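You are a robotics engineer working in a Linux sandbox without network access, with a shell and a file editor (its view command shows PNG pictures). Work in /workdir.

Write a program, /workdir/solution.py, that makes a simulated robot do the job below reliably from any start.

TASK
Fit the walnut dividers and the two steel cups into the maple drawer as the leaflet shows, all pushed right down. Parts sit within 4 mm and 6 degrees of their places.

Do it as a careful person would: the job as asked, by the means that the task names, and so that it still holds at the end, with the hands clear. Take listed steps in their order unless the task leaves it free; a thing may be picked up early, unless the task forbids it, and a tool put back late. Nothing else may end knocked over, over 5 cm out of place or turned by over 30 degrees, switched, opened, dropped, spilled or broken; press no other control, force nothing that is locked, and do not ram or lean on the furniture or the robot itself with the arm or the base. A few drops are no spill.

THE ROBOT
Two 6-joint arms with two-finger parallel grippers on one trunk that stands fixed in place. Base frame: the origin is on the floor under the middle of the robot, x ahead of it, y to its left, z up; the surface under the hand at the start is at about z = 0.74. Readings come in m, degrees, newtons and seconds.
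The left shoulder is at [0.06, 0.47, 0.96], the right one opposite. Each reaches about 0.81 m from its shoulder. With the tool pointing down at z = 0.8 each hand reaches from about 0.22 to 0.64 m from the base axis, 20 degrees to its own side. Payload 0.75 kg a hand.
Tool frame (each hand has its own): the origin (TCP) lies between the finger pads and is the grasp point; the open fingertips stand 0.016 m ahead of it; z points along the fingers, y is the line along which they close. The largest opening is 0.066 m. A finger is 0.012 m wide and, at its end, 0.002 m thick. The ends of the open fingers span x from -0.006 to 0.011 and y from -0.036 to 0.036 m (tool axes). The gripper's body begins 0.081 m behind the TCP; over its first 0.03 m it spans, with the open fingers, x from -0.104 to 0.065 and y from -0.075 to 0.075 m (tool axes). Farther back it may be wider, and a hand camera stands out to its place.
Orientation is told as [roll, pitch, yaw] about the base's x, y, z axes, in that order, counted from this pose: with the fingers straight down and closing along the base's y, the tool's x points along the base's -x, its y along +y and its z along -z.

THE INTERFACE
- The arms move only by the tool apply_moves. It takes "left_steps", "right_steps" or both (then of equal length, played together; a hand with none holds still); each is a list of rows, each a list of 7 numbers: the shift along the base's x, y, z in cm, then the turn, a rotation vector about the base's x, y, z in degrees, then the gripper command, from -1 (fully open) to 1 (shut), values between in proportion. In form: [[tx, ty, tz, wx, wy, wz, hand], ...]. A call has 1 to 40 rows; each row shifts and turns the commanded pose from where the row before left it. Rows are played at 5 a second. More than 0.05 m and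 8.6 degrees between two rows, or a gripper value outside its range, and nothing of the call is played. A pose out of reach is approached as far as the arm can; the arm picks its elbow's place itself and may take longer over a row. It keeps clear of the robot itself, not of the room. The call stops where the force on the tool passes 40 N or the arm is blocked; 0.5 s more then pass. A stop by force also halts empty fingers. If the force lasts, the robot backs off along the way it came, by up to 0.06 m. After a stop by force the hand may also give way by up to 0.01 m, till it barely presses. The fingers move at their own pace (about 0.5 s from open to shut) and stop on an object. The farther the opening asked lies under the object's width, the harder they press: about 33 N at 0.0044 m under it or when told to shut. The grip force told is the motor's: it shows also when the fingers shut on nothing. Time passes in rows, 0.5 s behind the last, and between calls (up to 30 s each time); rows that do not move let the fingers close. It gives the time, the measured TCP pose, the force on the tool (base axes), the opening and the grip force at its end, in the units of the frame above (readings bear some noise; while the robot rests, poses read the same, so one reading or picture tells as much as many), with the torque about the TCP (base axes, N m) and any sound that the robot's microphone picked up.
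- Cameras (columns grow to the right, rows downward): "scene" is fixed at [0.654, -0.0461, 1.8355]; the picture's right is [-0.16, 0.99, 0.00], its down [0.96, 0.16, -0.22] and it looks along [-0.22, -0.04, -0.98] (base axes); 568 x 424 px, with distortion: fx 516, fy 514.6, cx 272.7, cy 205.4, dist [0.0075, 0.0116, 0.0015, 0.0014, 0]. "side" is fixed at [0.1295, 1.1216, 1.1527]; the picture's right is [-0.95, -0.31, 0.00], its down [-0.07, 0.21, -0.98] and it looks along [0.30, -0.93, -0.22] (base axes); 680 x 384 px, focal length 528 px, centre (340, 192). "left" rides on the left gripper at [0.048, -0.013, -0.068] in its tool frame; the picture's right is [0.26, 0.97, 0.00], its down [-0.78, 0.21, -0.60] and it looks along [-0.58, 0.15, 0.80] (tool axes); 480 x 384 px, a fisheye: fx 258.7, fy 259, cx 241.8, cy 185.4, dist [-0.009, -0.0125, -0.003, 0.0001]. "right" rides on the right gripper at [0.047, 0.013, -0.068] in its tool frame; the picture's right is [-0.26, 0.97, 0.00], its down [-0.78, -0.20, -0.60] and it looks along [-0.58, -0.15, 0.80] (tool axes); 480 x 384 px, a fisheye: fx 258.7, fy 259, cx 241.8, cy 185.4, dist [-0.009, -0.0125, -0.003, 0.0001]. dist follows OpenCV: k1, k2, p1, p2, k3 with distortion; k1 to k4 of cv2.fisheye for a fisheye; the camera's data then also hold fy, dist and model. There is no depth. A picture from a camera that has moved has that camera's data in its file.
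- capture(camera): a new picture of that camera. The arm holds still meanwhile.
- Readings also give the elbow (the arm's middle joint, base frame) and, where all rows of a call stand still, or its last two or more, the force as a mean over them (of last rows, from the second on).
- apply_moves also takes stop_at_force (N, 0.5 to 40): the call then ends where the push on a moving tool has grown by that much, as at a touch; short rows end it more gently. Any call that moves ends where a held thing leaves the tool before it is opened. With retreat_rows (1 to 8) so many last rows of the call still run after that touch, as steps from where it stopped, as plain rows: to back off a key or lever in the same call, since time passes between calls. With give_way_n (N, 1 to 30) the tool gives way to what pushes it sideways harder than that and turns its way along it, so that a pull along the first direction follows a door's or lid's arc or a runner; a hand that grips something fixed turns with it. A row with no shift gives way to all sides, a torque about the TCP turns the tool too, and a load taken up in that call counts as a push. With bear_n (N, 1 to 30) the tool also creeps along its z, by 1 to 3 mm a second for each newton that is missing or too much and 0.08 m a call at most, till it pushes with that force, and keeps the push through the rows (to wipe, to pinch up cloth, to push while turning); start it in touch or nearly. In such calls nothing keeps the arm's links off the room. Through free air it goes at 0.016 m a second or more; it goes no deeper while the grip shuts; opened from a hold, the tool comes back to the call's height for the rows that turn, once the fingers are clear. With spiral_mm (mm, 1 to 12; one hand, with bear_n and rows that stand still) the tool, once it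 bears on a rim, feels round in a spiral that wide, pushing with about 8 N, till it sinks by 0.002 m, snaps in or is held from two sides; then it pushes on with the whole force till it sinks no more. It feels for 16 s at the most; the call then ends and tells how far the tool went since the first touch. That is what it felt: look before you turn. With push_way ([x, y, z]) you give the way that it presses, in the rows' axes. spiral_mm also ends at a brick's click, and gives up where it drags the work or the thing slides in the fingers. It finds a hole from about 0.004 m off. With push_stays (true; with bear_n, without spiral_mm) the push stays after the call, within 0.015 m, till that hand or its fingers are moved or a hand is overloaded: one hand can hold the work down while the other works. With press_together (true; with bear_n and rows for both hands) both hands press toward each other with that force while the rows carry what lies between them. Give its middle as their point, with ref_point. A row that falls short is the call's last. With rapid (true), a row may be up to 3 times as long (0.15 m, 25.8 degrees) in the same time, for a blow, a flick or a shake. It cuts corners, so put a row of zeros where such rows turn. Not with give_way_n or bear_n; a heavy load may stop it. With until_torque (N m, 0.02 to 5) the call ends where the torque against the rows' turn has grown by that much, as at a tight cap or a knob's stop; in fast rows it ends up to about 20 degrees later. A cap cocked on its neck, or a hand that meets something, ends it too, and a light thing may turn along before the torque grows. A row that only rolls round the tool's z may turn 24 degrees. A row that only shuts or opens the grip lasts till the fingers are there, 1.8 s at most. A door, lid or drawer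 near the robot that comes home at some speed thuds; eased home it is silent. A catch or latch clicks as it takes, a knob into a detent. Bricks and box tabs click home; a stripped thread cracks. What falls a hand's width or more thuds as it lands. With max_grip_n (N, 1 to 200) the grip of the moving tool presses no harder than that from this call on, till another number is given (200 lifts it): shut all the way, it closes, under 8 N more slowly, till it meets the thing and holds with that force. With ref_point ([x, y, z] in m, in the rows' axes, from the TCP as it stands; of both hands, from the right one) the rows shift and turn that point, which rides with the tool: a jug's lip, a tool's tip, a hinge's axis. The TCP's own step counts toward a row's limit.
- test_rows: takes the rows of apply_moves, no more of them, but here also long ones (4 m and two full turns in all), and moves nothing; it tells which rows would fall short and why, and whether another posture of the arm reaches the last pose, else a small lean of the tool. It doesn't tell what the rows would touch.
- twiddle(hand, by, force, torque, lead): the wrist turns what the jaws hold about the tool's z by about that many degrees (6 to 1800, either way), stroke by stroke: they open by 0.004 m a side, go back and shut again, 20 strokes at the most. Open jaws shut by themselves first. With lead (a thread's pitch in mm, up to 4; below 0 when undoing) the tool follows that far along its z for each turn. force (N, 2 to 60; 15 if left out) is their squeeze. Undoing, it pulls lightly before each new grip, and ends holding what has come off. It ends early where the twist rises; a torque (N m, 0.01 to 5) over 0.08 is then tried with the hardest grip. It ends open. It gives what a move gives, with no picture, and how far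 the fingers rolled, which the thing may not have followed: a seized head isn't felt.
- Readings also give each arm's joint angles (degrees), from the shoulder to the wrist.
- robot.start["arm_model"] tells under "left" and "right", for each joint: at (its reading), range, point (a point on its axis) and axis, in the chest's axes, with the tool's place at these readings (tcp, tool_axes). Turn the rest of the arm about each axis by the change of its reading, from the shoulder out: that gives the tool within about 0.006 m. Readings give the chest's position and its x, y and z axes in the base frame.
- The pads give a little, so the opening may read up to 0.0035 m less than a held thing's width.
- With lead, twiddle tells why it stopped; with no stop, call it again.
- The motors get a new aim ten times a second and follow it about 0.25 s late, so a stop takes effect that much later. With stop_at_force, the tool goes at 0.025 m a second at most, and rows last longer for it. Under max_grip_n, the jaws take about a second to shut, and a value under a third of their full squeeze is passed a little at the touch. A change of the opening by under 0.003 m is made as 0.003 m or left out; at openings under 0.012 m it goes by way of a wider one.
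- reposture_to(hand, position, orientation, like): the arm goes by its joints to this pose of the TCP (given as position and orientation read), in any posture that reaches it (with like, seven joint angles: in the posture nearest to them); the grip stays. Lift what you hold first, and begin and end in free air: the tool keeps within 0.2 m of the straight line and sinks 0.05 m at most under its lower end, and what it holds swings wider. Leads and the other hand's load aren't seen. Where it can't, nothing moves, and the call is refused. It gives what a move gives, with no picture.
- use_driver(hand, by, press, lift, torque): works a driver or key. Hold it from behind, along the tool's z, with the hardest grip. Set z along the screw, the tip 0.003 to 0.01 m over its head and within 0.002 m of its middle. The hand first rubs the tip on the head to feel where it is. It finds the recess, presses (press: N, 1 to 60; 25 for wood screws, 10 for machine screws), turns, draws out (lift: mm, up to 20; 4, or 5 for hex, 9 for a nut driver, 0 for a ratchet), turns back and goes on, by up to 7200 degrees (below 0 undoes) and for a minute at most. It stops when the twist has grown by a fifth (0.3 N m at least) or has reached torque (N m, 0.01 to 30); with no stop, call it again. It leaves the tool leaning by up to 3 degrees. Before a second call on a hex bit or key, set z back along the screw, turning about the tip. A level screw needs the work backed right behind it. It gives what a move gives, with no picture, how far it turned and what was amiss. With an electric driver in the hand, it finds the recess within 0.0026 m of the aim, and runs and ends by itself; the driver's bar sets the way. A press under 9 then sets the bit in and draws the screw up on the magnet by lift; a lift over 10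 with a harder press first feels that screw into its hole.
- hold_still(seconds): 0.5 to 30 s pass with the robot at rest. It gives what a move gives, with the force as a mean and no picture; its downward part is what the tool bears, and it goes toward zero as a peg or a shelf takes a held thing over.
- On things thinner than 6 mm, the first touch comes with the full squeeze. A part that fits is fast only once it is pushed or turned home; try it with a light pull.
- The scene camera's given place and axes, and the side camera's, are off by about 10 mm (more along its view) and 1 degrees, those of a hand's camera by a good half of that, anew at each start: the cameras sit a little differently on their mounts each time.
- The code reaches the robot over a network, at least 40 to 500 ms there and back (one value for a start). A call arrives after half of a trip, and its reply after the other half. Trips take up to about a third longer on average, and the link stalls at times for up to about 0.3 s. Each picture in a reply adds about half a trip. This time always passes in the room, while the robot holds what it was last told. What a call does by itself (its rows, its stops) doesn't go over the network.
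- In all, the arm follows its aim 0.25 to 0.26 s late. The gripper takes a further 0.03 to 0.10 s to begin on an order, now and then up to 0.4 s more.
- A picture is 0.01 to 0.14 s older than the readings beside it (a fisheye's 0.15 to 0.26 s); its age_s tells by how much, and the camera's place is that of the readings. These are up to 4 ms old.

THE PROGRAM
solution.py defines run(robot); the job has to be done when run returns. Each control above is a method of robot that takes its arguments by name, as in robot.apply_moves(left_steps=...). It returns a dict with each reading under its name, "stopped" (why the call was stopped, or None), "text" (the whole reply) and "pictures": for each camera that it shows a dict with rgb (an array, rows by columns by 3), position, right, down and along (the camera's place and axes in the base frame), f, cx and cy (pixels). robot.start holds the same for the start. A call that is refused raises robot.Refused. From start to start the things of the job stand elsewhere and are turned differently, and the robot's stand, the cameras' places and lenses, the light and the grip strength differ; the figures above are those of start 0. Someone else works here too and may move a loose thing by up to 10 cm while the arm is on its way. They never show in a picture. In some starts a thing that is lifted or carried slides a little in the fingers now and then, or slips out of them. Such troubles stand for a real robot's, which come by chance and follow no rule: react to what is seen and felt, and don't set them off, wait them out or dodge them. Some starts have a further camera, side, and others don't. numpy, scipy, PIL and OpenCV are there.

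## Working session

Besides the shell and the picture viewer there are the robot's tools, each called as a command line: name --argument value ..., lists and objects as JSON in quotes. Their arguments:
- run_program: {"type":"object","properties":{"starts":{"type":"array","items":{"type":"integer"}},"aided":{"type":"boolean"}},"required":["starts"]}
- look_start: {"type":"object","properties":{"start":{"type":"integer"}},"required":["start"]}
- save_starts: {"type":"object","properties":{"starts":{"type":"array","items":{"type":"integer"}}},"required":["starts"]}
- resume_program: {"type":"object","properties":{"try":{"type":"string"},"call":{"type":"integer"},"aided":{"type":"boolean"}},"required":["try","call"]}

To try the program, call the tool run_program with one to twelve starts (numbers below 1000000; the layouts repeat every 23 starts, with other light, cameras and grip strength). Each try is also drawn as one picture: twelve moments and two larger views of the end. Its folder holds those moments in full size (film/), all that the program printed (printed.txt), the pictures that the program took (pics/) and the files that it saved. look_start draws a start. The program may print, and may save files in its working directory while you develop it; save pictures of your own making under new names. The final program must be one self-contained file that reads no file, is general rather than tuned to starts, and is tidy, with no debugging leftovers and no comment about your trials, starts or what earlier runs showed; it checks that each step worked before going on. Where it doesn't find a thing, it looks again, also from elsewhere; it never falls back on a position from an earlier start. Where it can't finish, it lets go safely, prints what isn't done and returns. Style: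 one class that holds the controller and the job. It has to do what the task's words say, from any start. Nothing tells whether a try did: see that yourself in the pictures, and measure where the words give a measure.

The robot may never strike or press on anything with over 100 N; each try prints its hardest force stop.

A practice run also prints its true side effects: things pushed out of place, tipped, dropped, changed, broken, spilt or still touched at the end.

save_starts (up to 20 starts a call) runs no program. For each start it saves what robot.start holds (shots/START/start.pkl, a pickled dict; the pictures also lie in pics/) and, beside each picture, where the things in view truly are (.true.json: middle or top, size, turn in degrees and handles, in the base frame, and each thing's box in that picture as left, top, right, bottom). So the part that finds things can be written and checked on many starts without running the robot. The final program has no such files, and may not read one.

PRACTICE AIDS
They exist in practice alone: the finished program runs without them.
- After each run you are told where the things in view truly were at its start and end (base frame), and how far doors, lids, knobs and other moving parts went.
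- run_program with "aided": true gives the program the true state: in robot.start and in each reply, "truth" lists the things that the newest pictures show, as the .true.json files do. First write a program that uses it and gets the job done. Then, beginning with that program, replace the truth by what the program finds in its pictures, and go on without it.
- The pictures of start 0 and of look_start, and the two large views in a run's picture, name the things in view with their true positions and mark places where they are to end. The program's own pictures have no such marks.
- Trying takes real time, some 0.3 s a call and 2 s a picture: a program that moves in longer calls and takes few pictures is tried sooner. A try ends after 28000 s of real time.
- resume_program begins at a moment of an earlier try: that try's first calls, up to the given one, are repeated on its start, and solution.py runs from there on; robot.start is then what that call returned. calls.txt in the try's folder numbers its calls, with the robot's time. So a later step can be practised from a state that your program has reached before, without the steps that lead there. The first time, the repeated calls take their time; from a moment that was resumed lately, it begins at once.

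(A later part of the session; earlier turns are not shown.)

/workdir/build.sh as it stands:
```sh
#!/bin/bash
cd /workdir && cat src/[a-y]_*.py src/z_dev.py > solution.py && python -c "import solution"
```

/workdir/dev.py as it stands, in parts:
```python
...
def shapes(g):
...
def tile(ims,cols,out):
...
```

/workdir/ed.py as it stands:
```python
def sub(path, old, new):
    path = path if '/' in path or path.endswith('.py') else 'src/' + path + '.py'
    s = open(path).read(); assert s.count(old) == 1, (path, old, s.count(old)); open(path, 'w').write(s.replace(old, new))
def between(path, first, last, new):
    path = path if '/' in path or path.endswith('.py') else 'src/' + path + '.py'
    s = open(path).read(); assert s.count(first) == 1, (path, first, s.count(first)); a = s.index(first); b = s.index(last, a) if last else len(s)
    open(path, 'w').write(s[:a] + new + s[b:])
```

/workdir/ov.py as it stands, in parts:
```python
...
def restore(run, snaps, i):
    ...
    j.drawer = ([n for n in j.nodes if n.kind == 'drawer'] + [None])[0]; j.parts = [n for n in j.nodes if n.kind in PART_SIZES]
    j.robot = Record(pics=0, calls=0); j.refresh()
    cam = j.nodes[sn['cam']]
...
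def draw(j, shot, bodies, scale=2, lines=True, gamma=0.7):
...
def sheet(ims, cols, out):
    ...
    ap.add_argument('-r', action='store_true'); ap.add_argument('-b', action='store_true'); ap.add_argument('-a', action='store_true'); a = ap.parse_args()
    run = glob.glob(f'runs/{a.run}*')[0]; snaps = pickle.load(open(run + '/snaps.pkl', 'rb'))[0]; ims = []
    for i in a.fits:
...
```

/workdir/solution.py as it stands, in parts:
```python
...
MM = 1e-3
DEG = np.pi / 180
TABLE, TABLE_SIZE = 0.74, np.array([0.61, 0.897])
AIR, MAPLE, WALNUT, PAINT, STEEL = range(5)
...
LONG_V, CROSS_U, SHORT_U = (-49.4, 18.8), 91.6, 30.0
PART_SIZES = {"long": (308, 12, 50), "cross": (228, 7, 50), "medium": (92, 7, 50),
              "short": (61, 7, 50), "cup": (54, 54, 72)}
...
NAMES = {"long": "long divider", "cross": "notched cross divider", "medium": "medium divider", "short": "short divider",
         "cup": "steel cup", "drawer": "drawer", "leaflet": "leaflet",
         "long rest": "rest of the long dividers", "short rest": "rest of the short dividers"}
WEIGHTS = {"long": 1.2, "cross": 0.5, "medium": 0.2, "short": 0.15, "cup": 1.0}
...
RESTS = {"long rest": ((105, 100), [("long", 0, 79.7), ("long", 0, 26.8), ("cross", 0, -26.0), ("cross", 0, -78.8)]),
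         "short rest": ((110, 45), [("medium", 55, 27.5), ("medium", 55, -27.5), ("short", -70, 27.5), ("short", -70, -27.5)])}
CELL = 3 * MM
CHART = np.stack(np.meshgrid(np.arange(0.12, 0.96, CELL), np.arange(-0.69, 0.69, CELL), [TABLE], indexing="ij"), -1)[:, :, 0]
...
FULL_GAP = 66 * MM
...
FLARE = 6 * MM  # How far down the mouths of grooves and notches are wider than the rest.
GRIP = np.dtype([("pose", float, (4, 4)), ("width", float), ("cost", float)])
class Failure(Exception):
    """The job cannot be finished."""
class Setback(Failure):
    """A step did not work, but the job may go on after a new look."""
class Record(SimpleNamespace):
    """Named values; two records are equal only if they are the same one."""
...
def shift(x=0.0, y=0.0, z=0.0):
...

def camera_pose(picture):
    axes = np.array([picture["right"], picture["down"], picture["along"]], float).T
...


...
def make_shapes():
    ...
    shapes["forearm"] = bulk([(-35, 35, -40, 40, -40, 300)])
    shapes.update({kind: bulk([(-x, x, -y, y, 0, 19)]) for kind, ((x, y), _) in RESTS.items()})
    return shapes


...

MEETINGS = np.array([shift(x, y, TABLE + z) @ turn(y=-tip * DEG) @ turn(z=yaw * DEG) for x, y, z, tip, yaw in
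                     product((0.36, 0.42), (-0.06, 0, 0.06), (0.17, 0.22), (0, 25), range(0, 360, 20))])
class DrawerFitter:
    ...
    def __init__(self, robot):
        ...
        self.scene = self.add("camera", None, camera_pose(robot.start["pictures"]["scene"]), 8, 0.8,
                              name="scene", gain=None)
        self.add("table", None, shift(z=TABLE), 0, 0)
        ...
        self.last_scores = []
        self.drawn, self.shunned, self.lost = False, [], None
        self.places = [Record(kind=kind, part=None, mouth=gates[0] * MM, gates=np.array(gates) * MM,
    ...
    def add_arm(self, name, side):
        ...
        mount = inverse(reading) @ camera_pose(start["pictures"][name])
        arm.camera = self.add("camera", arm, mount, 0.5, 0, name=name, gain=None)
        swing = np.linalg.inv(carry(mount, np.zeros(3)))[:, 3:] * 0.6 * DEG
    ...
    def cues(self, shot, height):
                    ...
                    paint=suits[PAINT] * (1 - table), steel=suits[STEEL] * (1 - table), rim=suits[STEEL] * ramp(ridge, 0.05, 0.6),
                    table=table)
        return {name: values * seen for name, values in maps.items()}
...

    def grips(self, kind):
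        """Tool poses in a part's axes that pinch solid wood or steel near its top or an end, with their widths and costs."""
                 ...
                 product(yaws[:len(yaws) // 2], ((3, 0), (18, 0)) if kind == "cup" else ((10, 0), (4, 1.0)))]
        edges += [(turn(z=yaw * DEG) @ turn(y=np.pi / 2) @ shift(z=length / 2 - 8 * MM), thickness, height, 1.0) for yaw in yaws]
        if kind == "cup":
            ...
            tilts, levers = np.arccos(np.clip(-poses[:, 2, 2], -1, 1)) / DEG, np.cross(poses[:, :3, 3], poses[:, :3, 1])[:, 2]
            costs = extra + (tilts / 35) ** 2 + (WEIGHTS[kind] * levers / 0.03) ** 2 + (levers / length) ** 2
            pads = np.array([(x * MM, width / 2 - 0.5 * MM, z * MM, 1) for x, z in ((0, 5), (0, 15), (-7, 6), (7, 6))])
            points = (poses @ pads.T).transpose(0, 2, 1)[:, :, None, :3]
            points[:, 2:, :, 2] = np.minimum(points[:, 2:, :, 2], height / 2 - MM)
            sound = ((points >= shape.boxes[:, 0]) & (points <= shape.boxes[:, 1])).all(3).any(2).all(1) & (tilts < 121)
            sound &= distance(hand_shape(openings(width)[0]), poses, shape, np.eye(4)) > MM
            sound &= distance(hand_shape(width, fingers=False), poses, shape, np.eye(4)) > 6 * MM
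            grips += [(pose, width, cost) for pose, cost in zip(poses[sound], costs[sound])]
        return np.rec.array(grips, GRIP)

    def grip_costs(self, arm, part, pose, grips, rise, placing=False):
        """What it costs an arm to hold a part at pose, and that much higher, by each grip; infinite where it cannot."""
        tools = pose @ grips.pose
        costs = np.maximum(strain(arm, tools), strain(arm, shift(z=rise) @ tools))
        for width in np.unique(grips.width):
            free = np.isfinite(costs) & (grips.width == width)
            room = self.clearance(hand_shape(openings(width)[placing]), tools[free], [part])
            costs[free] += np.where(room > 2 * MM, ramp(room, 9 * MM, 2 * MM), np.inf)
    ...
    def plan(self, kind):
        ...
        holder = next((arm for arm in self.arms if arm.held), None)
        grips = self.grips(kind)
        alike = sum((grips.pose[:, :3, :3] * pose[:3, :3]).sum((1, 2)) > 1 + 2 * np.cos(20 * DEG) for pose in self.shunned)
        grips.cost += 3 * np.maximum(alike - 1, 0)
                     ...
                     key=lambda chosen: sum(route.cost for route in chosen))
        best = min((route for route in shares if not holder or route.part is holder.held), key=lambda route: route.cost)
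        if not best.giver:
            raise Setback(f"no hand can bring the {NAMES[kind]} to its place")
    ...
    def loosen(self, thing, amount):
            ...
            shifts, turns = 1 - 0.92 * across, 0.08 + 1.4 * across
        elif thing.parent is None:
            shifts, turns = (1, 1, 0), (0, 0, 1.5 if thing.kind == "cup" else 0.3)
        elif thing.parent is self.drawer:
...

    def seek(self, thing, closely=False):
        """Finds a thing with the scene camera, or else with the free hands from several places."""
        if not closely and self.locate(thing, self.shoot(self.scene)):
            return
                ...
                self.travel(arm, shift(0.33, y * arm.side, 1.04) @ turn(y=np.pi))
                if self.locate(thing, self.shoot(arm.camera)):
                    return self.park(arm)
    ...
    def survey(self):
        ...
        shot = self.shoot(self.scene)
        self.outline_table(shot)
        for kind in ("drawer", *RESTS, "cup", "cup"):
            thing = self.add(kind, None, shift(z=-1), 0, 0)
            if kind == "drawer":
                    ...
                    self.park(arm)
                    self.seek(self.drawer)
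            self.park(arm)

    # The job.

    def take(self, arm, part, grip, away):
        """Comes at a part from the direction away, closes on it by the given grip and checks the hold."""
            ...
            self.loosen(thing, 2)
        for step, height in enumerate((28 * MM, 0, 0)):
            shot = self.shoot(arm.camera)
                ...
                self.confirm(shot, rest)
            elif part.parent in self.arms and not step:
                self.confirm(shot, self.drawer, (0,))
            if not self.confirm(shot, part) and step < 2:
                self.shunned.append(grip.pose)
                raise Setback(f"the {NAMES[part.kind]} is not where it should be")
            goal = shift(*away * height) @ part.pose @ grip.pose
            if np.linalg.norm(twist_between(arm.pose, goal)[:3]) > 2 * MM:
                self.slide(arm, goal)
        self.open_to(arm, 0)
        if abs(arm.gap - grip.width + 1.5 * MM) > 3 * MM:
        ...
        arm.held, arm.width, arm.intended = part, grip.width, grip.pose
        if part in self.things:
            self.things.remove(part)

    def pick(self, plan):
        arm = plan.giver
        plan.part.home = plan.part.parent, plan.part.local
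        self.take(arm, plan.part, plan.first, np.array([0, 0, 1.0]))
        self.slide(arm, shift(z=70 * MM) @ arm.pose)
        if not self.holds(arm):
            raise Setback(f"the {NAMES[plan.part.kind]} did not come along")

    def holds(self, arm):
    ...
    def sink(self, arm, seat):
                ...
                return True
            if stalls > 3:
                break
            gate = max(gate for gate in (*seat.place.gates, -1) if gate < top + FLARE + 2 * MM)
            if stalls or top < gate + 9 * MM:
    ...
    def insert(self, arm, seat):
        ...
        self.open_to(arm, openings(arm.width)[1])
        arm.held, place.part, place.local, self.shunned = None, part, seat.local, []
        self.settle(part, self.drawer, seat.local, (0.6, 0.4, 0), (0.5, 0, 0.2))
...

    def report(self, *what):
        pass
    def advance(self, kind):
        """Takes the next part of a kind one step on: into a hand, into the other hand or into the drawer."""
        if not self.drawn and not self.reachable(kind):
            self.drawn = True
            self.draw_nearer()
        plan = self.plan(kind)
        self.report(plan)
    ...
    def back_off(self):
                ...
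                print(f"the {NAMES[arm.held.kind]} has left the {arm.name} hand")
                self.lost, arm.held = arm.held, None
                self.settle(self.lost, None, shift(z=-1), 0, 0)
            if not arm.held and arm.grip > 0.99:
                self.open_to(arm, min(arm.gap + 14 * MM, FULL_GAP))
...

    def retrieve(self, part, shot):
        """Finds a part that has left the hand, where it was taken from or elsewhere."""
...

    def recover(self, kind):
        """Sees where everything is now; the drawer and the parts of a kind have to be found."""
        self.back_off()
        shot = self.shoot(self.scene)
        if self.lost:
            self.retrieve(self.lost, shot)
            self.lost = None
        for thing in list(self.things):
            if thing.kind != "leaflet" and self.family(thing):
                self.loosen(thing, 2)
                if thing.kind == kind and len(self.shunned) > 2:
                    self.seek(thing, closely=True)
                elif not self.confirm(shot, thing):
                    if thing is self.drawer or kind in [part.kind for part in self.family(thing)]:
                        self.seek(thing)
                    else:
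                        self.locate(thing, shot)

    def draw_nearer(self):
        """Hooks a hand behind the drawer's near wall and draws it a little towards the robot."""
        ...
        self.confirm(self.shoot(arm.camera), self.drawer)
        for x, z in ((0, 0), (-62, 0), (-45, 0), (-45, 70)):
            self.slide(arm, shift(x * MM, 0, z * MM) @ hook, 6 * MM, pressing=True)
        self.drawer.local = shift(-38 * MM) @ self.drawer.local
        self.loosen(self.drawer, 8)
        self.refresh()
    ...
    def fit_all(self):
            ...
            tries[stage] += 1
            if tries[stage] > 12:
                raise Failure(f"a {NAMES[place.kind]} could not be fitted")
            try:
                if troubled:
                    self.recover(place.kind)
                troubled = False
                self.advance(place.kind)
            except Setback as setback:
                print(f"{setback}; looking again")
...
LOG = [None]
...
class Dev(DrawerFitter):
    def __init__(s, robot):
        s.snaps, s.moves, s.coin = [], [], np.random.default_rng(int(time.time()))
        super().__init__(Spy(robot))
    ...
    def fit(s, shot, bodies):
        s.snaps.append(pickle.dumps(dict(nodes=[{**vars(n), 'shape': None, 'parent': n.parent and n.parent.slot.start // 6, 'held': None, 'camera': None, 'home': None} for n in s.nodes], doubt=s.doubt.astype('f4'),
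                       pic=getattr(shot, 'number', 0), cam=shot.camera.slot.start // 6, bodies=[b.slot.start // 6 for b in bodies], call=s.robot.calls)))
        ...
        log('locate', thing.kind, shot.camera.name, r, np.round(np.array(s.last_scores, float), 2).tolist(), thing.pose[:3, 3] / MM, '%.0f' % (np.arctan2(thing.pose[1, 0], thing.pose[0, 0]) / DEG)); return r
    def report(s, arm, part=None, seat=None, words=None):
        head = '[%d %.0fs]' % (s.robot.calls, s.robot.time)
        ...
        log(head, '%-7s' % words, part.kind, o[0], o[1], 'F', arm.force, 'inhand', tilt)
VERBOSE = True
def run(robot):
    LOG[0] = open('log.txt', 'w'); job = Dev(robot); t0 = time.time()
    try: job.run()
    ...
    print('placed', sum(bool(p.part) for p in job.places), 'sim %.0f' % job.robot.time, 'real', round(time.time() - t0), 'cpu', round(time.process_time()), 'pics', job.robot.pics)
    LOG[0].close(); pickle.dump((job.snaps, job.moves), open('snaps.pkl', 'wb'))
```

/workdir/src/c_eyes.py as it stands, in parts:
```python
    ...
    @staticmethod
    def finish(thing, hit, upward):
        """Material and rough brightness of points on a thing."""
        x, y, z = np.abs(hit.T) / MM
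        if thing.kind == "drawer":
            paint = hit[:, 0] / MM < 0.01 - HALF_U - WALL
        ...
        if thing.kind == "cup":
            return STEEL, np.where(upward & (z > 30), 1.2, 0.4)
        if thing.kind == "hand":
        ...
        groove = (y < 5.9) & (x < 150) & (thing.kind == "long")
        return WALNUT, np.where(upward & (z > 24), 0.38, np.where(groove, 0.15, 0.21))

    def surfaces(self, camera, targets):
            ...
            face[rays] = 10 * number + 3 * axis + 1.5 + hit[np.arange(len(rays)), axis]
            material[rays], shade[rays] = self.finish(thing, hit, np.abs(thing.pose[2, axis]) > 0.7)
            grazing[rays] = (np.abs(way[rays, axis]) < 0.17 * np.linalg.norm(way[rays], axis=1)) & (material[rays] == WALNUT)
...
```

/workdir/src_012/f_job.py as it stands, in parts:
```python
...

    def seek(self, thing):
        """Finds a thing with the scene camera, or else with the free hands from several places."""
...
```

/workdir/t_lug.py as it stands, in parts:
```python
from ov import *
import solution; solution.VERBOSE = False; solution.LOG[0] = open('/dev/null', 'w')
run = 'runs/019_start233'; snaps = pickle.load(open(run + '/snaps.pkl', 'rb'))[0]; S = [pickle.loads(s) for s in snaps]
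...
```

View /workdir/tmp/ov.png

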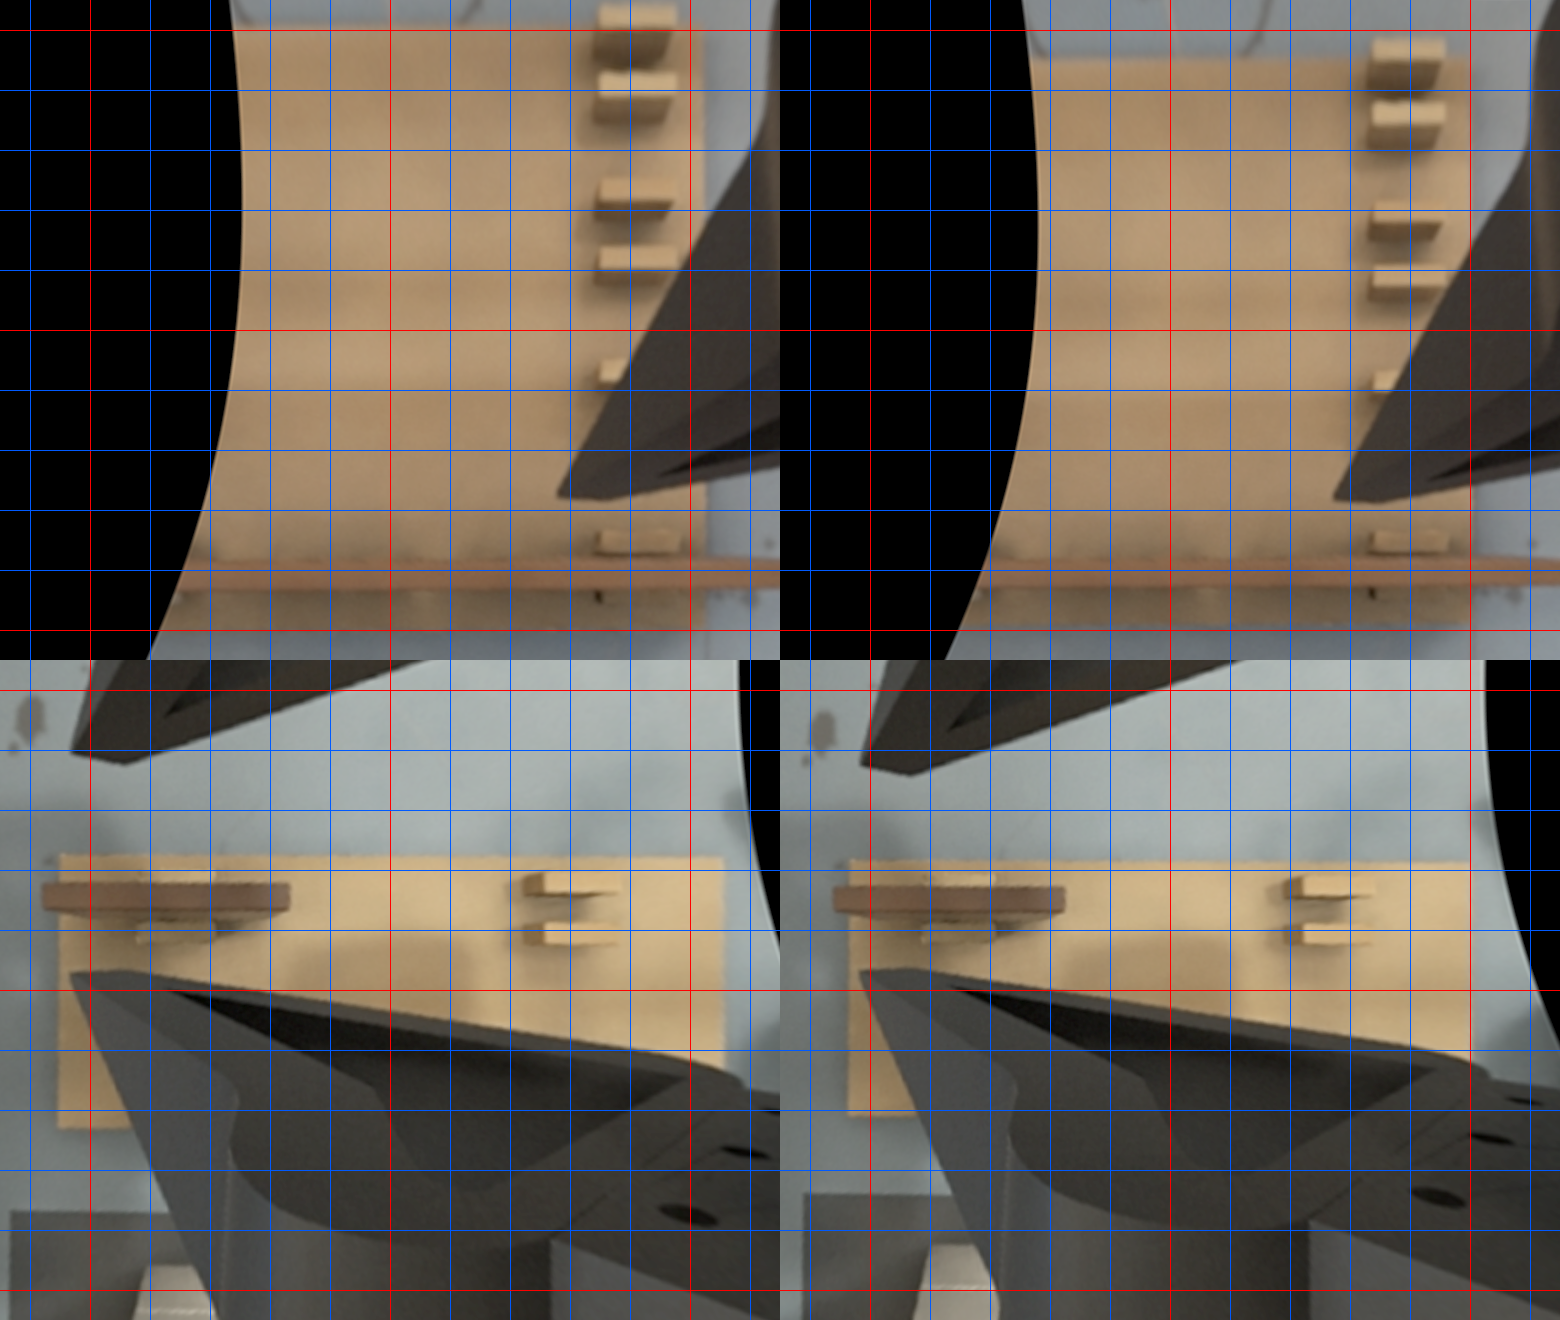

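```bash
cd /workdir; export OMP_NUM_THREADS=1 OPENBLAS_NUM_THREADS=1; cat > src/c_hunt.py <<'E'

    # Hunting: poses of a fallen part are bred for how well they cover what the other things leave unexplained.

    def evidence(self, shot, part):
        """A camera's place, and for its rays to the chart's cells: their votes for a missing part, and how far they get."""
        hits = [self.surfaces(shot.camera, cells.reshape(-1, 3))[:2] for cells in np.array_split(CHART, 30)]
        nearest, material = np.hstack(hits).reshape(2, *CHART.shape[:2])
        cues, cue = self.cues(shot, 0), "steel" if part.kind == "cup" else "walnut"
        explained = cv2.dilate(np.uint8((nearest < 1) & (material != MAPLE)), np.ones((3, 3), np.uint8))
        votes = np.minimum(2 * cues[cue] - cues["seen"], 1 - np.maximum(explained, shot.camera.clutter.get(cue, 0)))
        return shot.camera.pose[:3, 3], np.dstack([votes, np.minimum(nearest, 1.1)]).astype(np.float32)

    def rate(self, part, poses, views, hardness):
        """How many votes a part covers at each of poses, less for lying high or inside other things."""
        size = np.array(PART_SIZES[part.kind]) * MM
        counts, turned = np.ceil(size / (size.max() / 40 + 4 * MM)), poses[:, :3, :3].transpose(0, 2, 1)
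        points, normals = [], []
        for normal in (*np.eye(3), *-np.eye(3)):
            face = list(product(*[[out / 2] if out else (np.arange(count) + 0.5) / count - 0.5 for out, count in zip(normal, counts)]))
            points += face
            normals += [normal * size[1] / size / len(face)] * len(face)
        points, normals = (points * size @ turned + poses[:, None, :3, 3]).astype(np.float32), (np.array(normals) @ turned).astype(np.float32)
        scores = hardness * np.minimum(self.clearance(part.shape, poses, [part]) + MM, 0) - 2 * (poses[:, 2, 3] - TABLE)
        for eye, maps in views:
            rays = points - eye.astype(np.float32)
            way = np.maximum(rays[..., 2] / np.float32(TABLE - eye[2]), 0.2)
            cells = (rays[..., 1::-1] / way[..., None] + (eye - CHART[0, 0])[1::-1].astype(np.float32)) / CELL
            votes, nearest = np.moveaxis(cv2.remap(maps, cells, None, cv2.INTER_LINEAR), -1, 0)
            areas = np.maximum(-(normals * rays).sum(2), 0) / np.linalg.norm(rays, axis=2) / way ** 2
            scores += (areas * votes * (way < nearest + 0.005)).sum(1)
        return scores

    def hunt(self, part, views):
        """The best few distinct poses of a part in some views."""
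        random, size, seeds = np.random.default_rng(0), np.array(PART_SIZES[part.kind]) * MM, []
        for eye, maps in views:
            odds = (np.maximum(cv2.blur(maps[..., 0], (3, 3)), 0) ** 2 * self.on_table(CHART, -30 * MM)).ravel() + 1e-9
            for cell in CHART.reshape(-1, 3)[random.choice(len(odds), 3000 // len(views), p=odds / odds.sum())]:
                lying = (turn(x=np.pi / 2), turn(), turn(y=np.pi / 2))[random.choice(3, p=(0.6, 0.3, 0.1))]
                height = np.abs(lying[2, :3]) @ size / 2 + 0.08 * random.random() ** 3
                seeds.append(shift(*cell + (eye - cell) * height / (eye[2] - TABLE)) @ turn(z=random.uniform(0, np.pi))
                             @ turn(*random.normal(size=2) * 0.3 * random.random()) @ lying)
        poses = np.array(seeds)[np.argsort(-self.rate(part, np.array(seeds), views, 4))[:24]]
        for reach, hardness in zip(np.geomspace(24, 3, 24) * MM, np.geomspace(4, 30, 24)):
            steps = random.normal(size=(24, 50, 6)) * (random.random((24, 50, 6)) < 0.5) * np.linspace(0, reach, 50)[:, None]
            trials = np.tile(np.eye(4), (24, 50, 1, 1))
            trials[..., :3, 3] = steps[..., :3]
            trials[..., :3, :3] = Rotation.from_rotvec((steps[..., 3:] * spin(part.kind)).reshape(-1, 3)).as_matrix().reshape(24, 50, 3, 3)
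            trials = poses[:, None] @ trials
            scores = self.rate(part, trials.reshape(-1, 4, 4), views, hardness).reshape(24, 50)
            poses = trials[np.arange(24), scores.argmax(1)]
        found, box = [], bulk([block(*PART_SIZES[part.kind])])
        corners = np.array(list(product(*box.boxes[0].T)))
        for pose in poses[np.argsort(-scores.max(1))]:
            if all((np.abs(apply(inverse(other) @ pose, corners)) - size / 2).max() > 7 * MM for other in found):
                found.append(pose)
        self.last_scores = list(np.sort(scores.max(1))[::-1][:6])
        return found[:6]
E
python - <<'E'
from ed import *
sub('a_head', '''def camera_pose(picture):''', '''def spin(kind):
    """The turns about a part's axes that move its corners by one unit of length."""
    size = np.array(PART_SIZES[kind]) * MM
    return 2 / np.sqrt(size @ size - size ** 2)


def camera_pose(picture):''')
sub('a_head', '''    shapes.update({kind: bulk([(-x, x, -y, y, 0, 19)]) for kind, ((x, y), _) in RESTS.items()})
''', '''    for kind, ((length, width), slots) in RESTS.items():
        lugs = [(x + along, y + side * (PART_SIZES[part][1] / 2 + 4.5)) for part, x, y in slots for side in (-1, 1)
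                for along in ((-80, 80) if kind == "long rest" else (0,))]
        shapes[kind] = bulk([(-length, length, -width, width, 0, 6), *[(x - 12, x + 12, y - 3, y + 3, 0, 18) for x, y in lugs]])
''')
sub('b_model', 'name="scene", gain=None)', 'name="scene", gain=None, clutter={})')
sub('b_model', 'name=name, gain=None)', 'name=name, gain=None, clutter={})')
sub('c_find', '''                    table=table)''', '''                    table=table, seen=1.0)''')
sub('c_eyes', '''    def finish(thing, hit, upward):
        """Material and rough brightness of points on a thing."""
        x, y, z = np.abs(hit.T) / MM
''', '''    def finish(thing, hit, axis):
        """Material and rough brightness of points on a thing's faces, which are square to its given axes."""
        x, y, z = np.abs(hit.T) / MM
        upward = np.abs(thing.pose[2, axis]) > 0.7
''')
sub('c_eyes', '''np.where(upward & (z > 24), 0.38,''', '''np.where(upward & ((z > 24) | (axis < 2)), 0.38 - 0.2 * groove * (axis < 2),''')
sub('c_eyes', '''            return STEEL, np.where(upward & (z > 30), 1.2, 0.4)''', '''            return STEEL, np.where((axis == 2) & (z > 35.9), 1.2, 0.4 + 0.3 * (upward & (axis < 2)))''')
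sub('c_eyes', '''self.finish(thing, hit, np.abs(thing.pose[2, axis]) > 0.7)''', '''self.finish(thing, hit, axis)''')
E
grep -n "z > 30" -r src_019/c_eyes.py; ./build.sh; cat > t_hunt0.py <<'E'
from ov import *
import solution, time; solution.VERBOSE = False; solution.LOG[0] = open('/dev/null', 'w')
run = 'runs/019_start240'; snaps = pickle.load(open(run + '/snaps.pkl', 'rb'))[0]
j, shot, bodies, f = restore(run, snaps, len(snaps) - 1); print(f)
j0, shot0, _, _ = restore(run, snaps, 0); j.outline_table(shot0); shot.camera.clutter = j.cues(Record(**{**vars(shot0), 'camera': shot.camera}), 0)
part = bodies[0]; j.settle(part, None, shift(z=-1), 0, 0); t = time.time()
v = j.evidence(shot, part); print(time.time() - t); P = j.hunt(part, [v]); print(time.time() - t, np.round(j.last_scores, 2).tolist())
ims = [cv2.resize(np.repeat((127 + 127 * v[1][..., :1]).astype('u1'), 3, 2), None, fx=2, fy=2)]
for p in P[:3]:
    j.settle(part, None, p, 0, 0); print(p[:3, 3] / MM, p[2, :3]); ims.append(draw(j, shot, [part], 4)[800:1400, 1300:2100])
sheet(ims, 2, 'tmp/ov.png')
E
python t_hunt0.py
```

```text
89:            return STEEL, np.where(upward & (z > 30), 1.2, 0.4)
runs/019_start240/pics/244_scene.png
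1.657243251800537
3.244196891784668 [0.68, 0.68, 0.68, 0.68, 0.68, 0.68]
[527.3 218.4 760.4] [0.1 1.  0. ]
[527.9 216.7 764.4] [ 0.1  1.  -0.1]
[527.9 218.4 766. ] [0.1 1.  0.2]
```

View /workdir/tmp/ov.png

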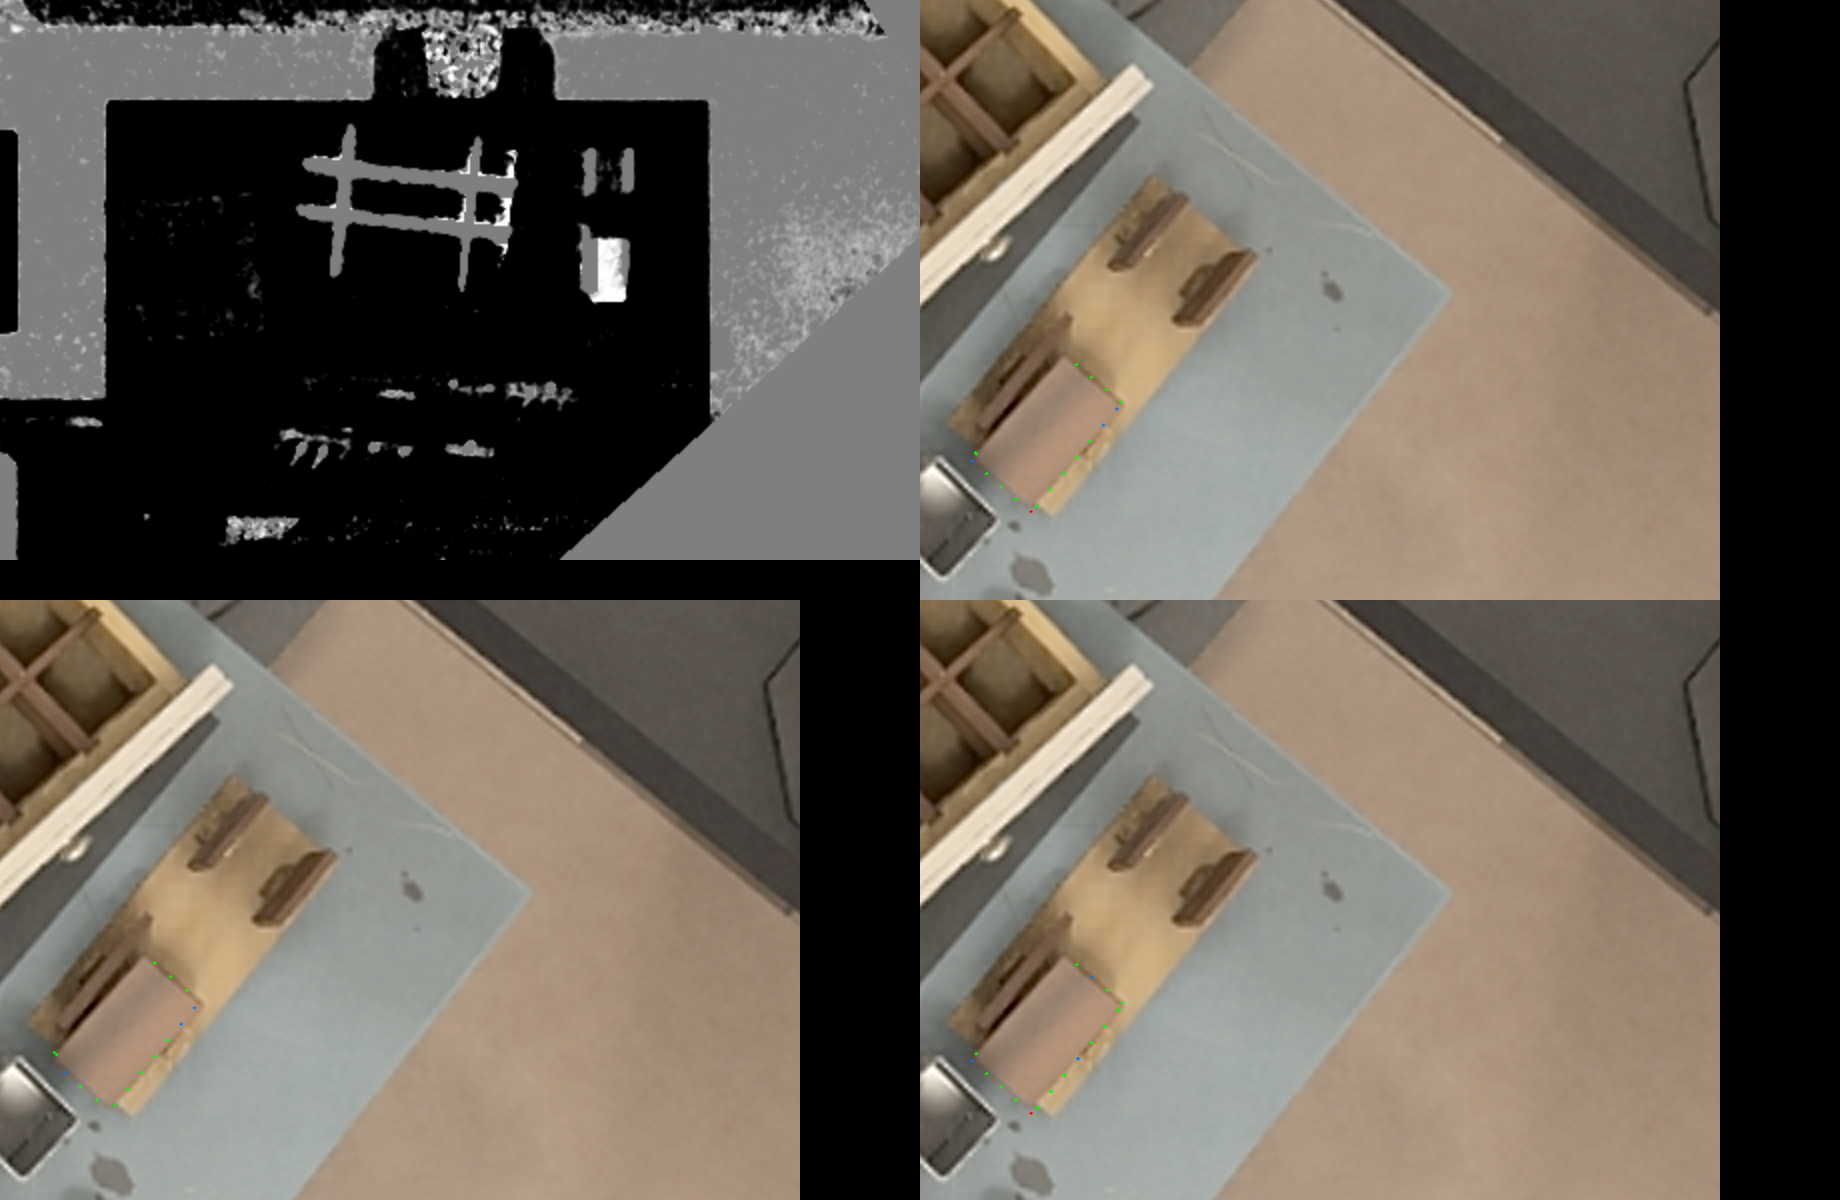

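```bash
cd /workdir; export OMP_NUM_THREADS=1 OPENBLAS_NUM_THREADS=1; python - <<'E'
from ed import *
sub('c_eyes', "(axis == 2) & (z > 35.9)", "(axis == 2) & (z > 30)")
sub('a_head', '''MEETINGS = np.array(''', '''NOWHERE = shift(z=-1)
MEETINGS = np.array(''')
sub('a_head', "np.inf)\n\n\n\nNOWHERE", "np.inf)\n\n\nNOWHERE")
sub('b_model', 'self.drawn, self.shunned, self.lost = False, [], None', 'self.shunned, self.strays, self.nearest_x = [], [], 0.0')
open('src/c_hunt.py', 'a').write('''
    def identify(self, part, shots, views):
        """Puts a part where its edges suit two of three pictures best; tells whether it was found."""
        trials = [part.home, *[(self.drawer, place.local) for place in self.places if place.kind == part.kind and not place.part]]
        if part.kind == "cup":
            trials += [(None, pose) for shot in shots for pose in self.sightings(shot, part)[:2]]
        trials += [(None, each) for pose in self.hunt(part, views)
                   for each in sorted((pose, pose @ turn(x=np.pi)), key=lambda each: -each[2, 2])]
        before = self.remember()
        best, least = before, self.enough(part)
        for parent, local in trials:
            self.recall(before)
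            self.settle(part, parent, local, 0.3, 0)
            self.loosen(part, 1.5 if parent else 4)
            shares = []
            for shot in shots:
                memory = self.remember()
                shares.append(self.fit(shot, [part]))
                if shares[-1] < self.enough(part) - 0.1:
                    self.recall(memory)
            share = np.mean(sorted(shares)[1:])
            self.note(parent, part, shares)
            if share > least:
                best, least = self.remember(), share + (0.08 if parent else 0.01)
        self.recall(best)
        return best is not before

    def note(self, *what):
        pass

    def retrieve(self, part, scene):
        """Finds a stray part: where it was taken from, in a seat or lying anywhere on the table."""
        self.mislay(part)
        above = self.evidence(scene, part)
        for guess in (self.hunt(part, [above])[0], shift(*part.last[:2, 3], TABLE + 0.03), *[shift(0.45, y, TABLE) for y in (0, 0.3, -0.3)]):
            self.settle(part, None, guess, 0, 0)
            for arm in self.arms:
                self.watch(arm, guess[:3, 3], np.array([0.5, -0.5 * arm.side, -0.7]))
            self.settle(part, None, NOWHERE, 0, 0)
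            shots = [self.shoot(arm.camera) for arm in self.arms]
            for shot in shots:
                self.confirm(shot, self.drawer, (0,))
            if self.identify(part, [*shots, scene], [above, *[self.evidence(shot, part) for shot in shots]]):
                break
        else:
            raise Failure(f"a {NAMES[part.kind]} that was dropped or moved was not found")
        if part.parent:
            self.strays.remove(part)
        if part.parent is self.drawer:
            self.judge(part, min(self.places, key=lambda place: np.linalg.norm(place.local[:2, 3] - part.local[:2, 3])))
        for arm in self.arms:
            self.park(arm)

    def mislay(self, part):
        """Takes note that it is not known where a part is."""
        if part.pose[2, 3] > 0:
            part.last = part.pose
        self.things = [thing for thing in self.things if thing is not part]
        self.strays += [part] * (part not in self.strays)
        self.settle(part, None, NOWHERE, 0, 0)
''')
# grips
sub('e_plan', '''    def grips(self, kind):''', '''    def grips(self, kind, fallen=False):''')
sub('e_plan', '''        edges += [(turn(z=yaw * DEG) @ turn(y=np.pi / 2)''', '''        edges += [(turn(y=np.pi) @ edge, *rest) for edge, *rest in edges[kind == "cup"::2] if fallen]
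        edges += [(turn(z=yaw * DEG) @ turn(y=np.pi / 2)''')
sub('e_plan', '''            costs = extra + (tilts / 35) ** 2 + (WEIGHTS[kind] * levers / 0.03) ** 2 + (levers / length) ** 2
''', '''            costs = extra + (np.minimum(tilts, 60 + tilts / 2) / 35) ** 2 + (WEIGHTS[kind] * levers / 0.03) ** 2 + (levers / length) ** 2
''')
sub('e_plan', '''np.minimum(points[:, 2:, :, 2], height / 2 - MM)''', '''np.clip(points[:, 2:, :, 2], MM - height / 2, height / 2 - MM)''')
sub('e_plan', '''.all(3).any(2).all(1) & (tilts < 121)
''', '''.all(3).any(2).all(1)
            sound &= ((tilts < 121) | fallen) & (WEIGHTS[kind] * np.abs(levers) < 0.12)
''')
sub('e_plan', '''        return np.rec.array(grips, GRIP)

''', '''        return np.rec.array(grips + (self.flat_grips(kind) if fallen and kind != "cup" else []), GRIP)

    @staticmethod
    def flat_grips(kind):
        """Grips for a divider that lies flat: the fingertips pinch its two long edges, clear of the notches."""
        length, thickness, height = PART_SIZES[kind]
        notches = {"long": (-CROSS_U, -SHORT_U, SHORT_U, CROSS_U), "cross": LONG_V}.get(kind, ())
        spots = [x for x in range(-70, 71, 10) if abs(x) < length / 2 - 8 and all(abs(x - at) > 12 for at in notches)]
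        return [(turn(x=side * np.pi / 2) @ shift(x * MM, 0, (2.5 + 6 * abs(np.sin(lean)) - thickness / 2) * MM) @ turn(z=yaw)
                 @ turn(y=np.pi + lean) @ shift(-2 * MM, 0, -16 * MM), height * MM, 4 + (lean / 0.25) ** 2 + (WEIGHTS[kind] * x / 15) ** 2)
                for side, yaw, lean, x in product((-1, 1), (0, np.pi), np.arange(-30, 31, 10) * DEG, spots)]

''')
sub('e_plan', '''        costs = np.maximum(strain(arm, tools), strain(arm, shift(z=rise) @ tools))
''', '''        costs = np.maximum(strain(arm, tools), strain(arm, shift(z=rise) @ tools))
        sweep = 0 if upright(pose) else 65
        costs = np.maximum(costs, strain(arm, tools @ shift(z=-sweep * MM)))
''')
sub('e_plan', '''hand_shape(openings(width)[placing]), tools''', '''hand_shape(openings(width)[placing], sweep=sweep), tools''')
sub('a_head', '''def spin(kind):''', '''def upright(pose):
    return pose[2, 2] > 0.98


def spin(kind):''')
sub('e_plan', '''        grips = self.grips(kind)
        alike''', '''        grips = self.grips(kind, not holder and any(part in self.strays and not upright(part.pose) for part in parts))
        alike''')
sub('e_plan', '''if not holder or route.part is holder.held), key=lambda route: route.cost)''', '''if not holder or route.part is holder.held),
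                   key=lambda route: (not route.giver, route.part not in self.strays, route.cost))''')
# job
sub('f_job', '''        elif thing.parent is None:
            shifts, turns = (1, 1, 0)''', '''        elif thing in self.strays and not thing.parent and thing.pose[2, 2] < 1 - 1e-6:
            shifts, turns = (0.8, 0.8, 0.8), 0.8 * spin(thing.kind) * MM / DEG
        elif not thing.parent:
            shifts, turns = (1, 1, 0)''')
sub('f_job', '''    def seek(self, thing, closely=False):''', '''    def seek(self, thing):''')
sub('f_job', '''        if not closely and self.locate(''', '''        if self.locate(''')
sub('f_job', '''self.add(kind, None, shift(z=-1), 0, 0)''', '''self.add(kind, None, NOWHERE, 0, 0)''')
sub('f_job', '''        self.outline_table(shot)
''', '''        self.outline_table(shot)
        self.scene.clutter = self.cues(shot, 0)
''')
sub('f_job', '''                    self.seek(self.drawer)
            self.park(arm)
''', '''                    self.seek(self.drawer)
            self.park(arm)
        self.nearest_x = self.drawer.pose[0, 3] - 42 * MM
        for part in self.parts:
            part.home = part.parent, part.local
''')
sub('f_job', '''        for step, height in enumerate((28 * MM, 0, 0)):''', '''        flat = abs(grip.pose[2, 1]) > 0.9
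        for step, height in enumerate((28 * MM, 0, -3.5 * MM * flat)):''')
sub('f_job', '''            elif part.parent in self.arms and not step:''', '''            elif not step:''')
sub('f_job', '''                self.shunned.append(grip.pose)
''', '''                self.shunned.append(grip.pose)
                if len(self.shunned) > 1 and part.parent not in self.arms:
                    self.mislay(part)
''')
sub('f_job', '''                self.slide(arm, goal)
        self.open_to(arm, 0)''', '''                self.slide(arm, goal, pressing=flat)
        self.open_to(arm, 0)''')
sub('f_job', '''        if part in self.things:
            self.things.remove(part)
''', '''        self.things, self.strays = ([thing for thing in things if thing is not part] for things in (self.things, self.strays))
''')
sub('f_job', '''        arm = plan.giver
        plan.part.home = plan.part.parent, plan.part.local
        self.take(arm, plan.part, plan.first, np.array([0, 0, 1.0]))
        self.slide(arm, shift(z=70 * MM) @ arm.pose)
        if not self.holds(arm):
            raise Setback(f"the {NAMES[plan.part.kind]} did not come along")
''', '''        arm, part = plan.giver, plan.part
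        part.home = part.parent, part.local
        self.take(arm, part, plan.first, np.array([0, 0, 1.0]) if upright(part.pose) else -(part.pose @ plan.first.pose)[:3, 2])
        self.slide(arm, shift(z=70 * MM) @ arm.pose)
        if not self.holds(arm):
            raise Setback(f"the {NAMES[part.kind]} did not come along")
''')
sub('f_job', '''            if stalls > 3:
                break
''', '''            if stalls > 1 and top < min(seat.place.gates[-1] - FLARE, 25 * MM):
                return True
            if stalls > 3:
                break
''')
between('f_job', '''        arm.held, place.part, place.local, self.shunned = None''', '''    def report(self''', '''        arm.held, place.local, self.shunned = None, seat.local, []
        self.settle(part, self.drawer, seat.local, (0.6, 0.4, 0), (0.5, 0, 0.2))
        self.slide(arm, shift(z=75 * MM) @ arm.pose)
        self.open_to(arm, FULL_GAP)
        self.look(arm, part, 2)
        self.report(arm, part, seat, "seated")
        if not self.judge(part, place):
            raise Setback(f"the {NAMES[part.kind]} is not right down")

    def judge(self, part, place):
        """Counts a place as filled if a part that is in it is right down, else the part as stray."""
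        if self.offsets(part, place.local)[:, 2].max() < 3 * MM:
            place.part = part
        else:
            self.settle(part, None, part.pose, 2, 1)
            self.strays.append(part)
        return place.part is part

''')
sub('f_job', '''        if not self.drawn and not self.reachable(kind):
            self.drawn = True
            self.draw_nearer()
''', '''        if self.drawer.pose[0, 3] > self.nearest_x + 8 * MM and not self.reachable(kind):
            return self.draw_nearer()
''')
sub('f_job', '''                self.lost, arm.held = arm.held, None
                self.settle(self.lost, None, shift(z=-1), 0, 0)
''', '''                self.mislay(arm.held)
                arm.held = None
''')
between('f_job', '''    def retrieve(self, part, shot):''', '''    def draw_nearer(self):''', '''    def recover(self, kind):
        """Sees where everything is now; the drawer and the parts of a kind have to be found."""
        self.back_off()
        shot = self.shoot(self.scene)
        for thing in list(self.things):
            if thing.kind != "leaflet" and self.family(thing):
                self.loosen(thing, 2)
                needed = kind in [part.kind for part in self.family(thing)] and not self.strays
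                if self.confirm(shot, thing) or self.locate(thing, shot):
                    continue
                if needed and thing.kind == "cup":
                    self.mislay(thing)
                elif needed or thing is self.drawer:
                    self.seek(thing)
        if not any(arm.held for arm in self.arms):
            for part in list(self.strays):
                self.retrieve(part, shot)

''')
between('f_job', '''        for x, z in ((0, 0), (-62, 0)''', '''        self.loosen(self.drawer, 8)''', '''        stroke = min(self.drawer.pose[0, 3] - self.nearest_x, 45 * MM)
        self.slide(arm, hook, 6 * MM)
        goal, lag = shift(-stroke - 25 * MM) @ hook, 0.0
        for _ in range(3):
            self.slide(arm, shift(-lag) @ goal, 4 * MM, pressing=True)
            lag = min(lag + arm.pose[0, 3] - goal[0, 3], 25 * MM)
            if arm.pose[0, 3] < goal[0, 3] + 4 * MM:
                break
        drawn = hook[0, 3] - arm.pose[0, 3] - 25 * MM
        for step in (shift(15 * MM), shift(z=70 * MM)):
            self.slide(arm, step @ arm.pose, pressing=True)
        self.drawer.local = shift(-drawn) @ self.drawer.local
''')
sub('f_job', '''                if troubled:
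                    self.recover(place.kind)
                troubled = False
                self.advance(place.kind)
''', '''                (self.recover if troubled else self.advance)(place.kind)
                troubled = False
''')
sub('f_job', '''            if tries[stage] > 12:''', '''            if tries[stage] > 24:''')
# dev
sub('z_dev', "'held': None, 'camera': None, 'home': None}", "'held': None, 'camera': None, 'home': None, 'clutter': {}}")
sub('z_dev', "s.snaps, s.moves, s.coin = [], [],", "s.hunts, s.dropped, s.snaps, s.moves, s.coin = [], [], [], [],")
sub('z_dev', "    def report(s, arm, part=None", '''    def note(s, parent, part, shares):
        if VERBOSE: log('    fit# trial', parent and parent.kind, part.pose[:3, 3] / MM, np.round(part.pose[2, :3], 2).tolist(), np.round(shares, 2).tolist())
    def identify(s, part, shots, views):
        s.hunts.append(dict(snap=len(s.snaps), part=part.slot.start // 6, pics=[x.number for x in shots], home=(part.home[0] and part.home[0].slot.start // 6, part.home[1]),
                            places=[(p.kind, p.local, bool(p.part)) for p in s.places], things=[t.slot.start // 6 for t in s.things], table=s.table_top, truth=s.robot.truth))
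        r = super().identify(part, shots, views)
        log('[%d] IDENTIFY#%d' % (s.robot.calls, len(s.hunts) - 1), part.kind, r, part.parent and part.parent.kind, part.pose[:3, 3] / MM, np.round(part.pose[2, :3], 2).tolist()); return r
    def advance(s, kind):
        arm = next((a for a in s.arms if a.held), None)
        if arm and kind in DROPS and arm.held not in s.dropped:
            part, c = arm.held, s.coin; s.dropped.append(part); mode = c.choice(['lift', 'carry', 'hover', 'none'], p=DROPS[kind])
            if mode != 'none':
                if mode == 'lift': goal = motion(np.r_[c.normal(size=3) * [.006, .006, 0], c.normal(size=3) * [.12, .12, .06]], part.pose[:3, 3]) @ arm.pose
                elif mode == 'carry':
                    at = part.pose[:2, 3] + c.uniform(.1, .9) * (np.array([.42, 0]) - part.pose[:2, 3])
                    goal = shift(*at - part.pose[:2, 3], TABLE + c.uniform(.15, .2) - part.pose[2, 3]) @ motion(np.r_[0, 0, 0, c.normal(size=3) * [.15, .15, .4]], part.pose[:3, 3]) @ arm.pose
                else:
                    plan = s.plan(kind)
                    if not plan.seat: s.dropped.pop(); return super().advance(kind)
                    goal = s.drawer.pose @ plan.seat.local @ shift(z=plan.seat.place.mouth + c.uniform(.01, .03)) @ inverse(part.local)
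                if np.isfinite(strain(arm, goal)) and s.room(arm, [backward(arm, goal)])[0] > 4 * MM:
                    (s.slide if mode == 'lift' else s.travel)(arm, goal); log('[%d] DROP' % s.robot.calls, kind, mode, part.pose[:3, 3] / MM)
                    s.open_to(arm, min(arm.width + .012, FULL_GAP)); s.open_to(arm, 0); raise Setback('dropped for a test')
        return super().advance(kind)
    def report(s, arm, part=None''')
sub('z_dev', "VERBOSE = True\n", "VERBOSE = True\nDROPS = {}\n")
sub('z_dev', "pickle.dump((job.snaps, job.moves),", "pickle.dump((job.snaps, job.moves, job.hunts),")
E
sed -i 's/j.robot = Record(pics=0, calls=0); j.refresh()/j.robot = Record(pics=0, calls=0); j.strays = []; j.hunts = []; [vars(n).setdefault("clutter", {}) for n in j.nodes]; j.refresh()/' ov.py
./build.sh; python - <<'E'
from solution import *
import time
j = DrawerFitter.__new__(DrawerFitter); j.shapes = make_shapes()
for k in PART_SIZES:
    t = time.time(); print(k, len(j.grips(k)), len(j.grips(k, True)), round(time.time() - t, 2))
E
(python t_mock.py 0 22 & python t_mock.py 6 10; wait)
```

```text
long 510 1078 0.28
cross 1208 1920 0.16
medium 1274 2092 0.1
short 812 1346 0.06
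cup 2280 2964 0.27
6 sim 715 pics 206 cpu 51 |lo:r r0.5/0(25,25)|lo:r r2.0/0(31,20)|cr:r r0.2/0(25,25)|cr:r >l3.4/None l0.0/0(25,25)|me:l l0.0/0(25,25)|me:l l0.0/0(25,25)|sh:l l0.0/0(25,25)|sh:l l1.4/0(25,25)|cuw:l l0.7/5(25,36)|cuw:l l2.4/5(25,28)
no hand can bring the medium divider to its place; looking again
10 sim 374 pics 108 cpu 17 |lo:r r0.0/0(25,26)|lo:r r0.0/0(31,21)|cr:r r0.0/0(25,26)|cr:r r2.1/5(25,26)|me:l >r3.8/None r0.6/0(25,26) FAIL RuntimeError("Setback('no hand can bring the medium divider to its place')") fit_all>report
0 sim 817 pics 218 cpu 78 |lo:r r0.0/0(25,25)|lo:r r0.1/0(31,20)|cr:r r0.0/0(25,25)|cr:r r1.6/0(25,25)|me:l >r2.9/None r0.0/0(25,28)|me:l >r4.0/None r0.8/0(25,25)|sh:l l2.7/5(25,25)|sh:l >r5.3/None r1.3/5(25,25)|cuw:l l1.0/5(25,28)|cu:l >r3.5/None r0.7/5(31,25)
22 sim 831 pics 224 cpu 55 |lo:r r0.3/0(25,28)|lo:r r1.4/0(25,25) DRAW|cr:r r0.1/0(25,25)|cr:r >l11.8/None >r8.3/None r3.6/10(20,25)|me:l l0.5/0(25,25)|me:l l2.6/5(31,20)|sh:l >r6.5/None r2.5/10(25,25)|sh:l >r6.6/None r1.7/0(31,29)|cuw:l l1.1/0(20,25)|cu:l >r5.5/None r1.6/5(31,28)
```

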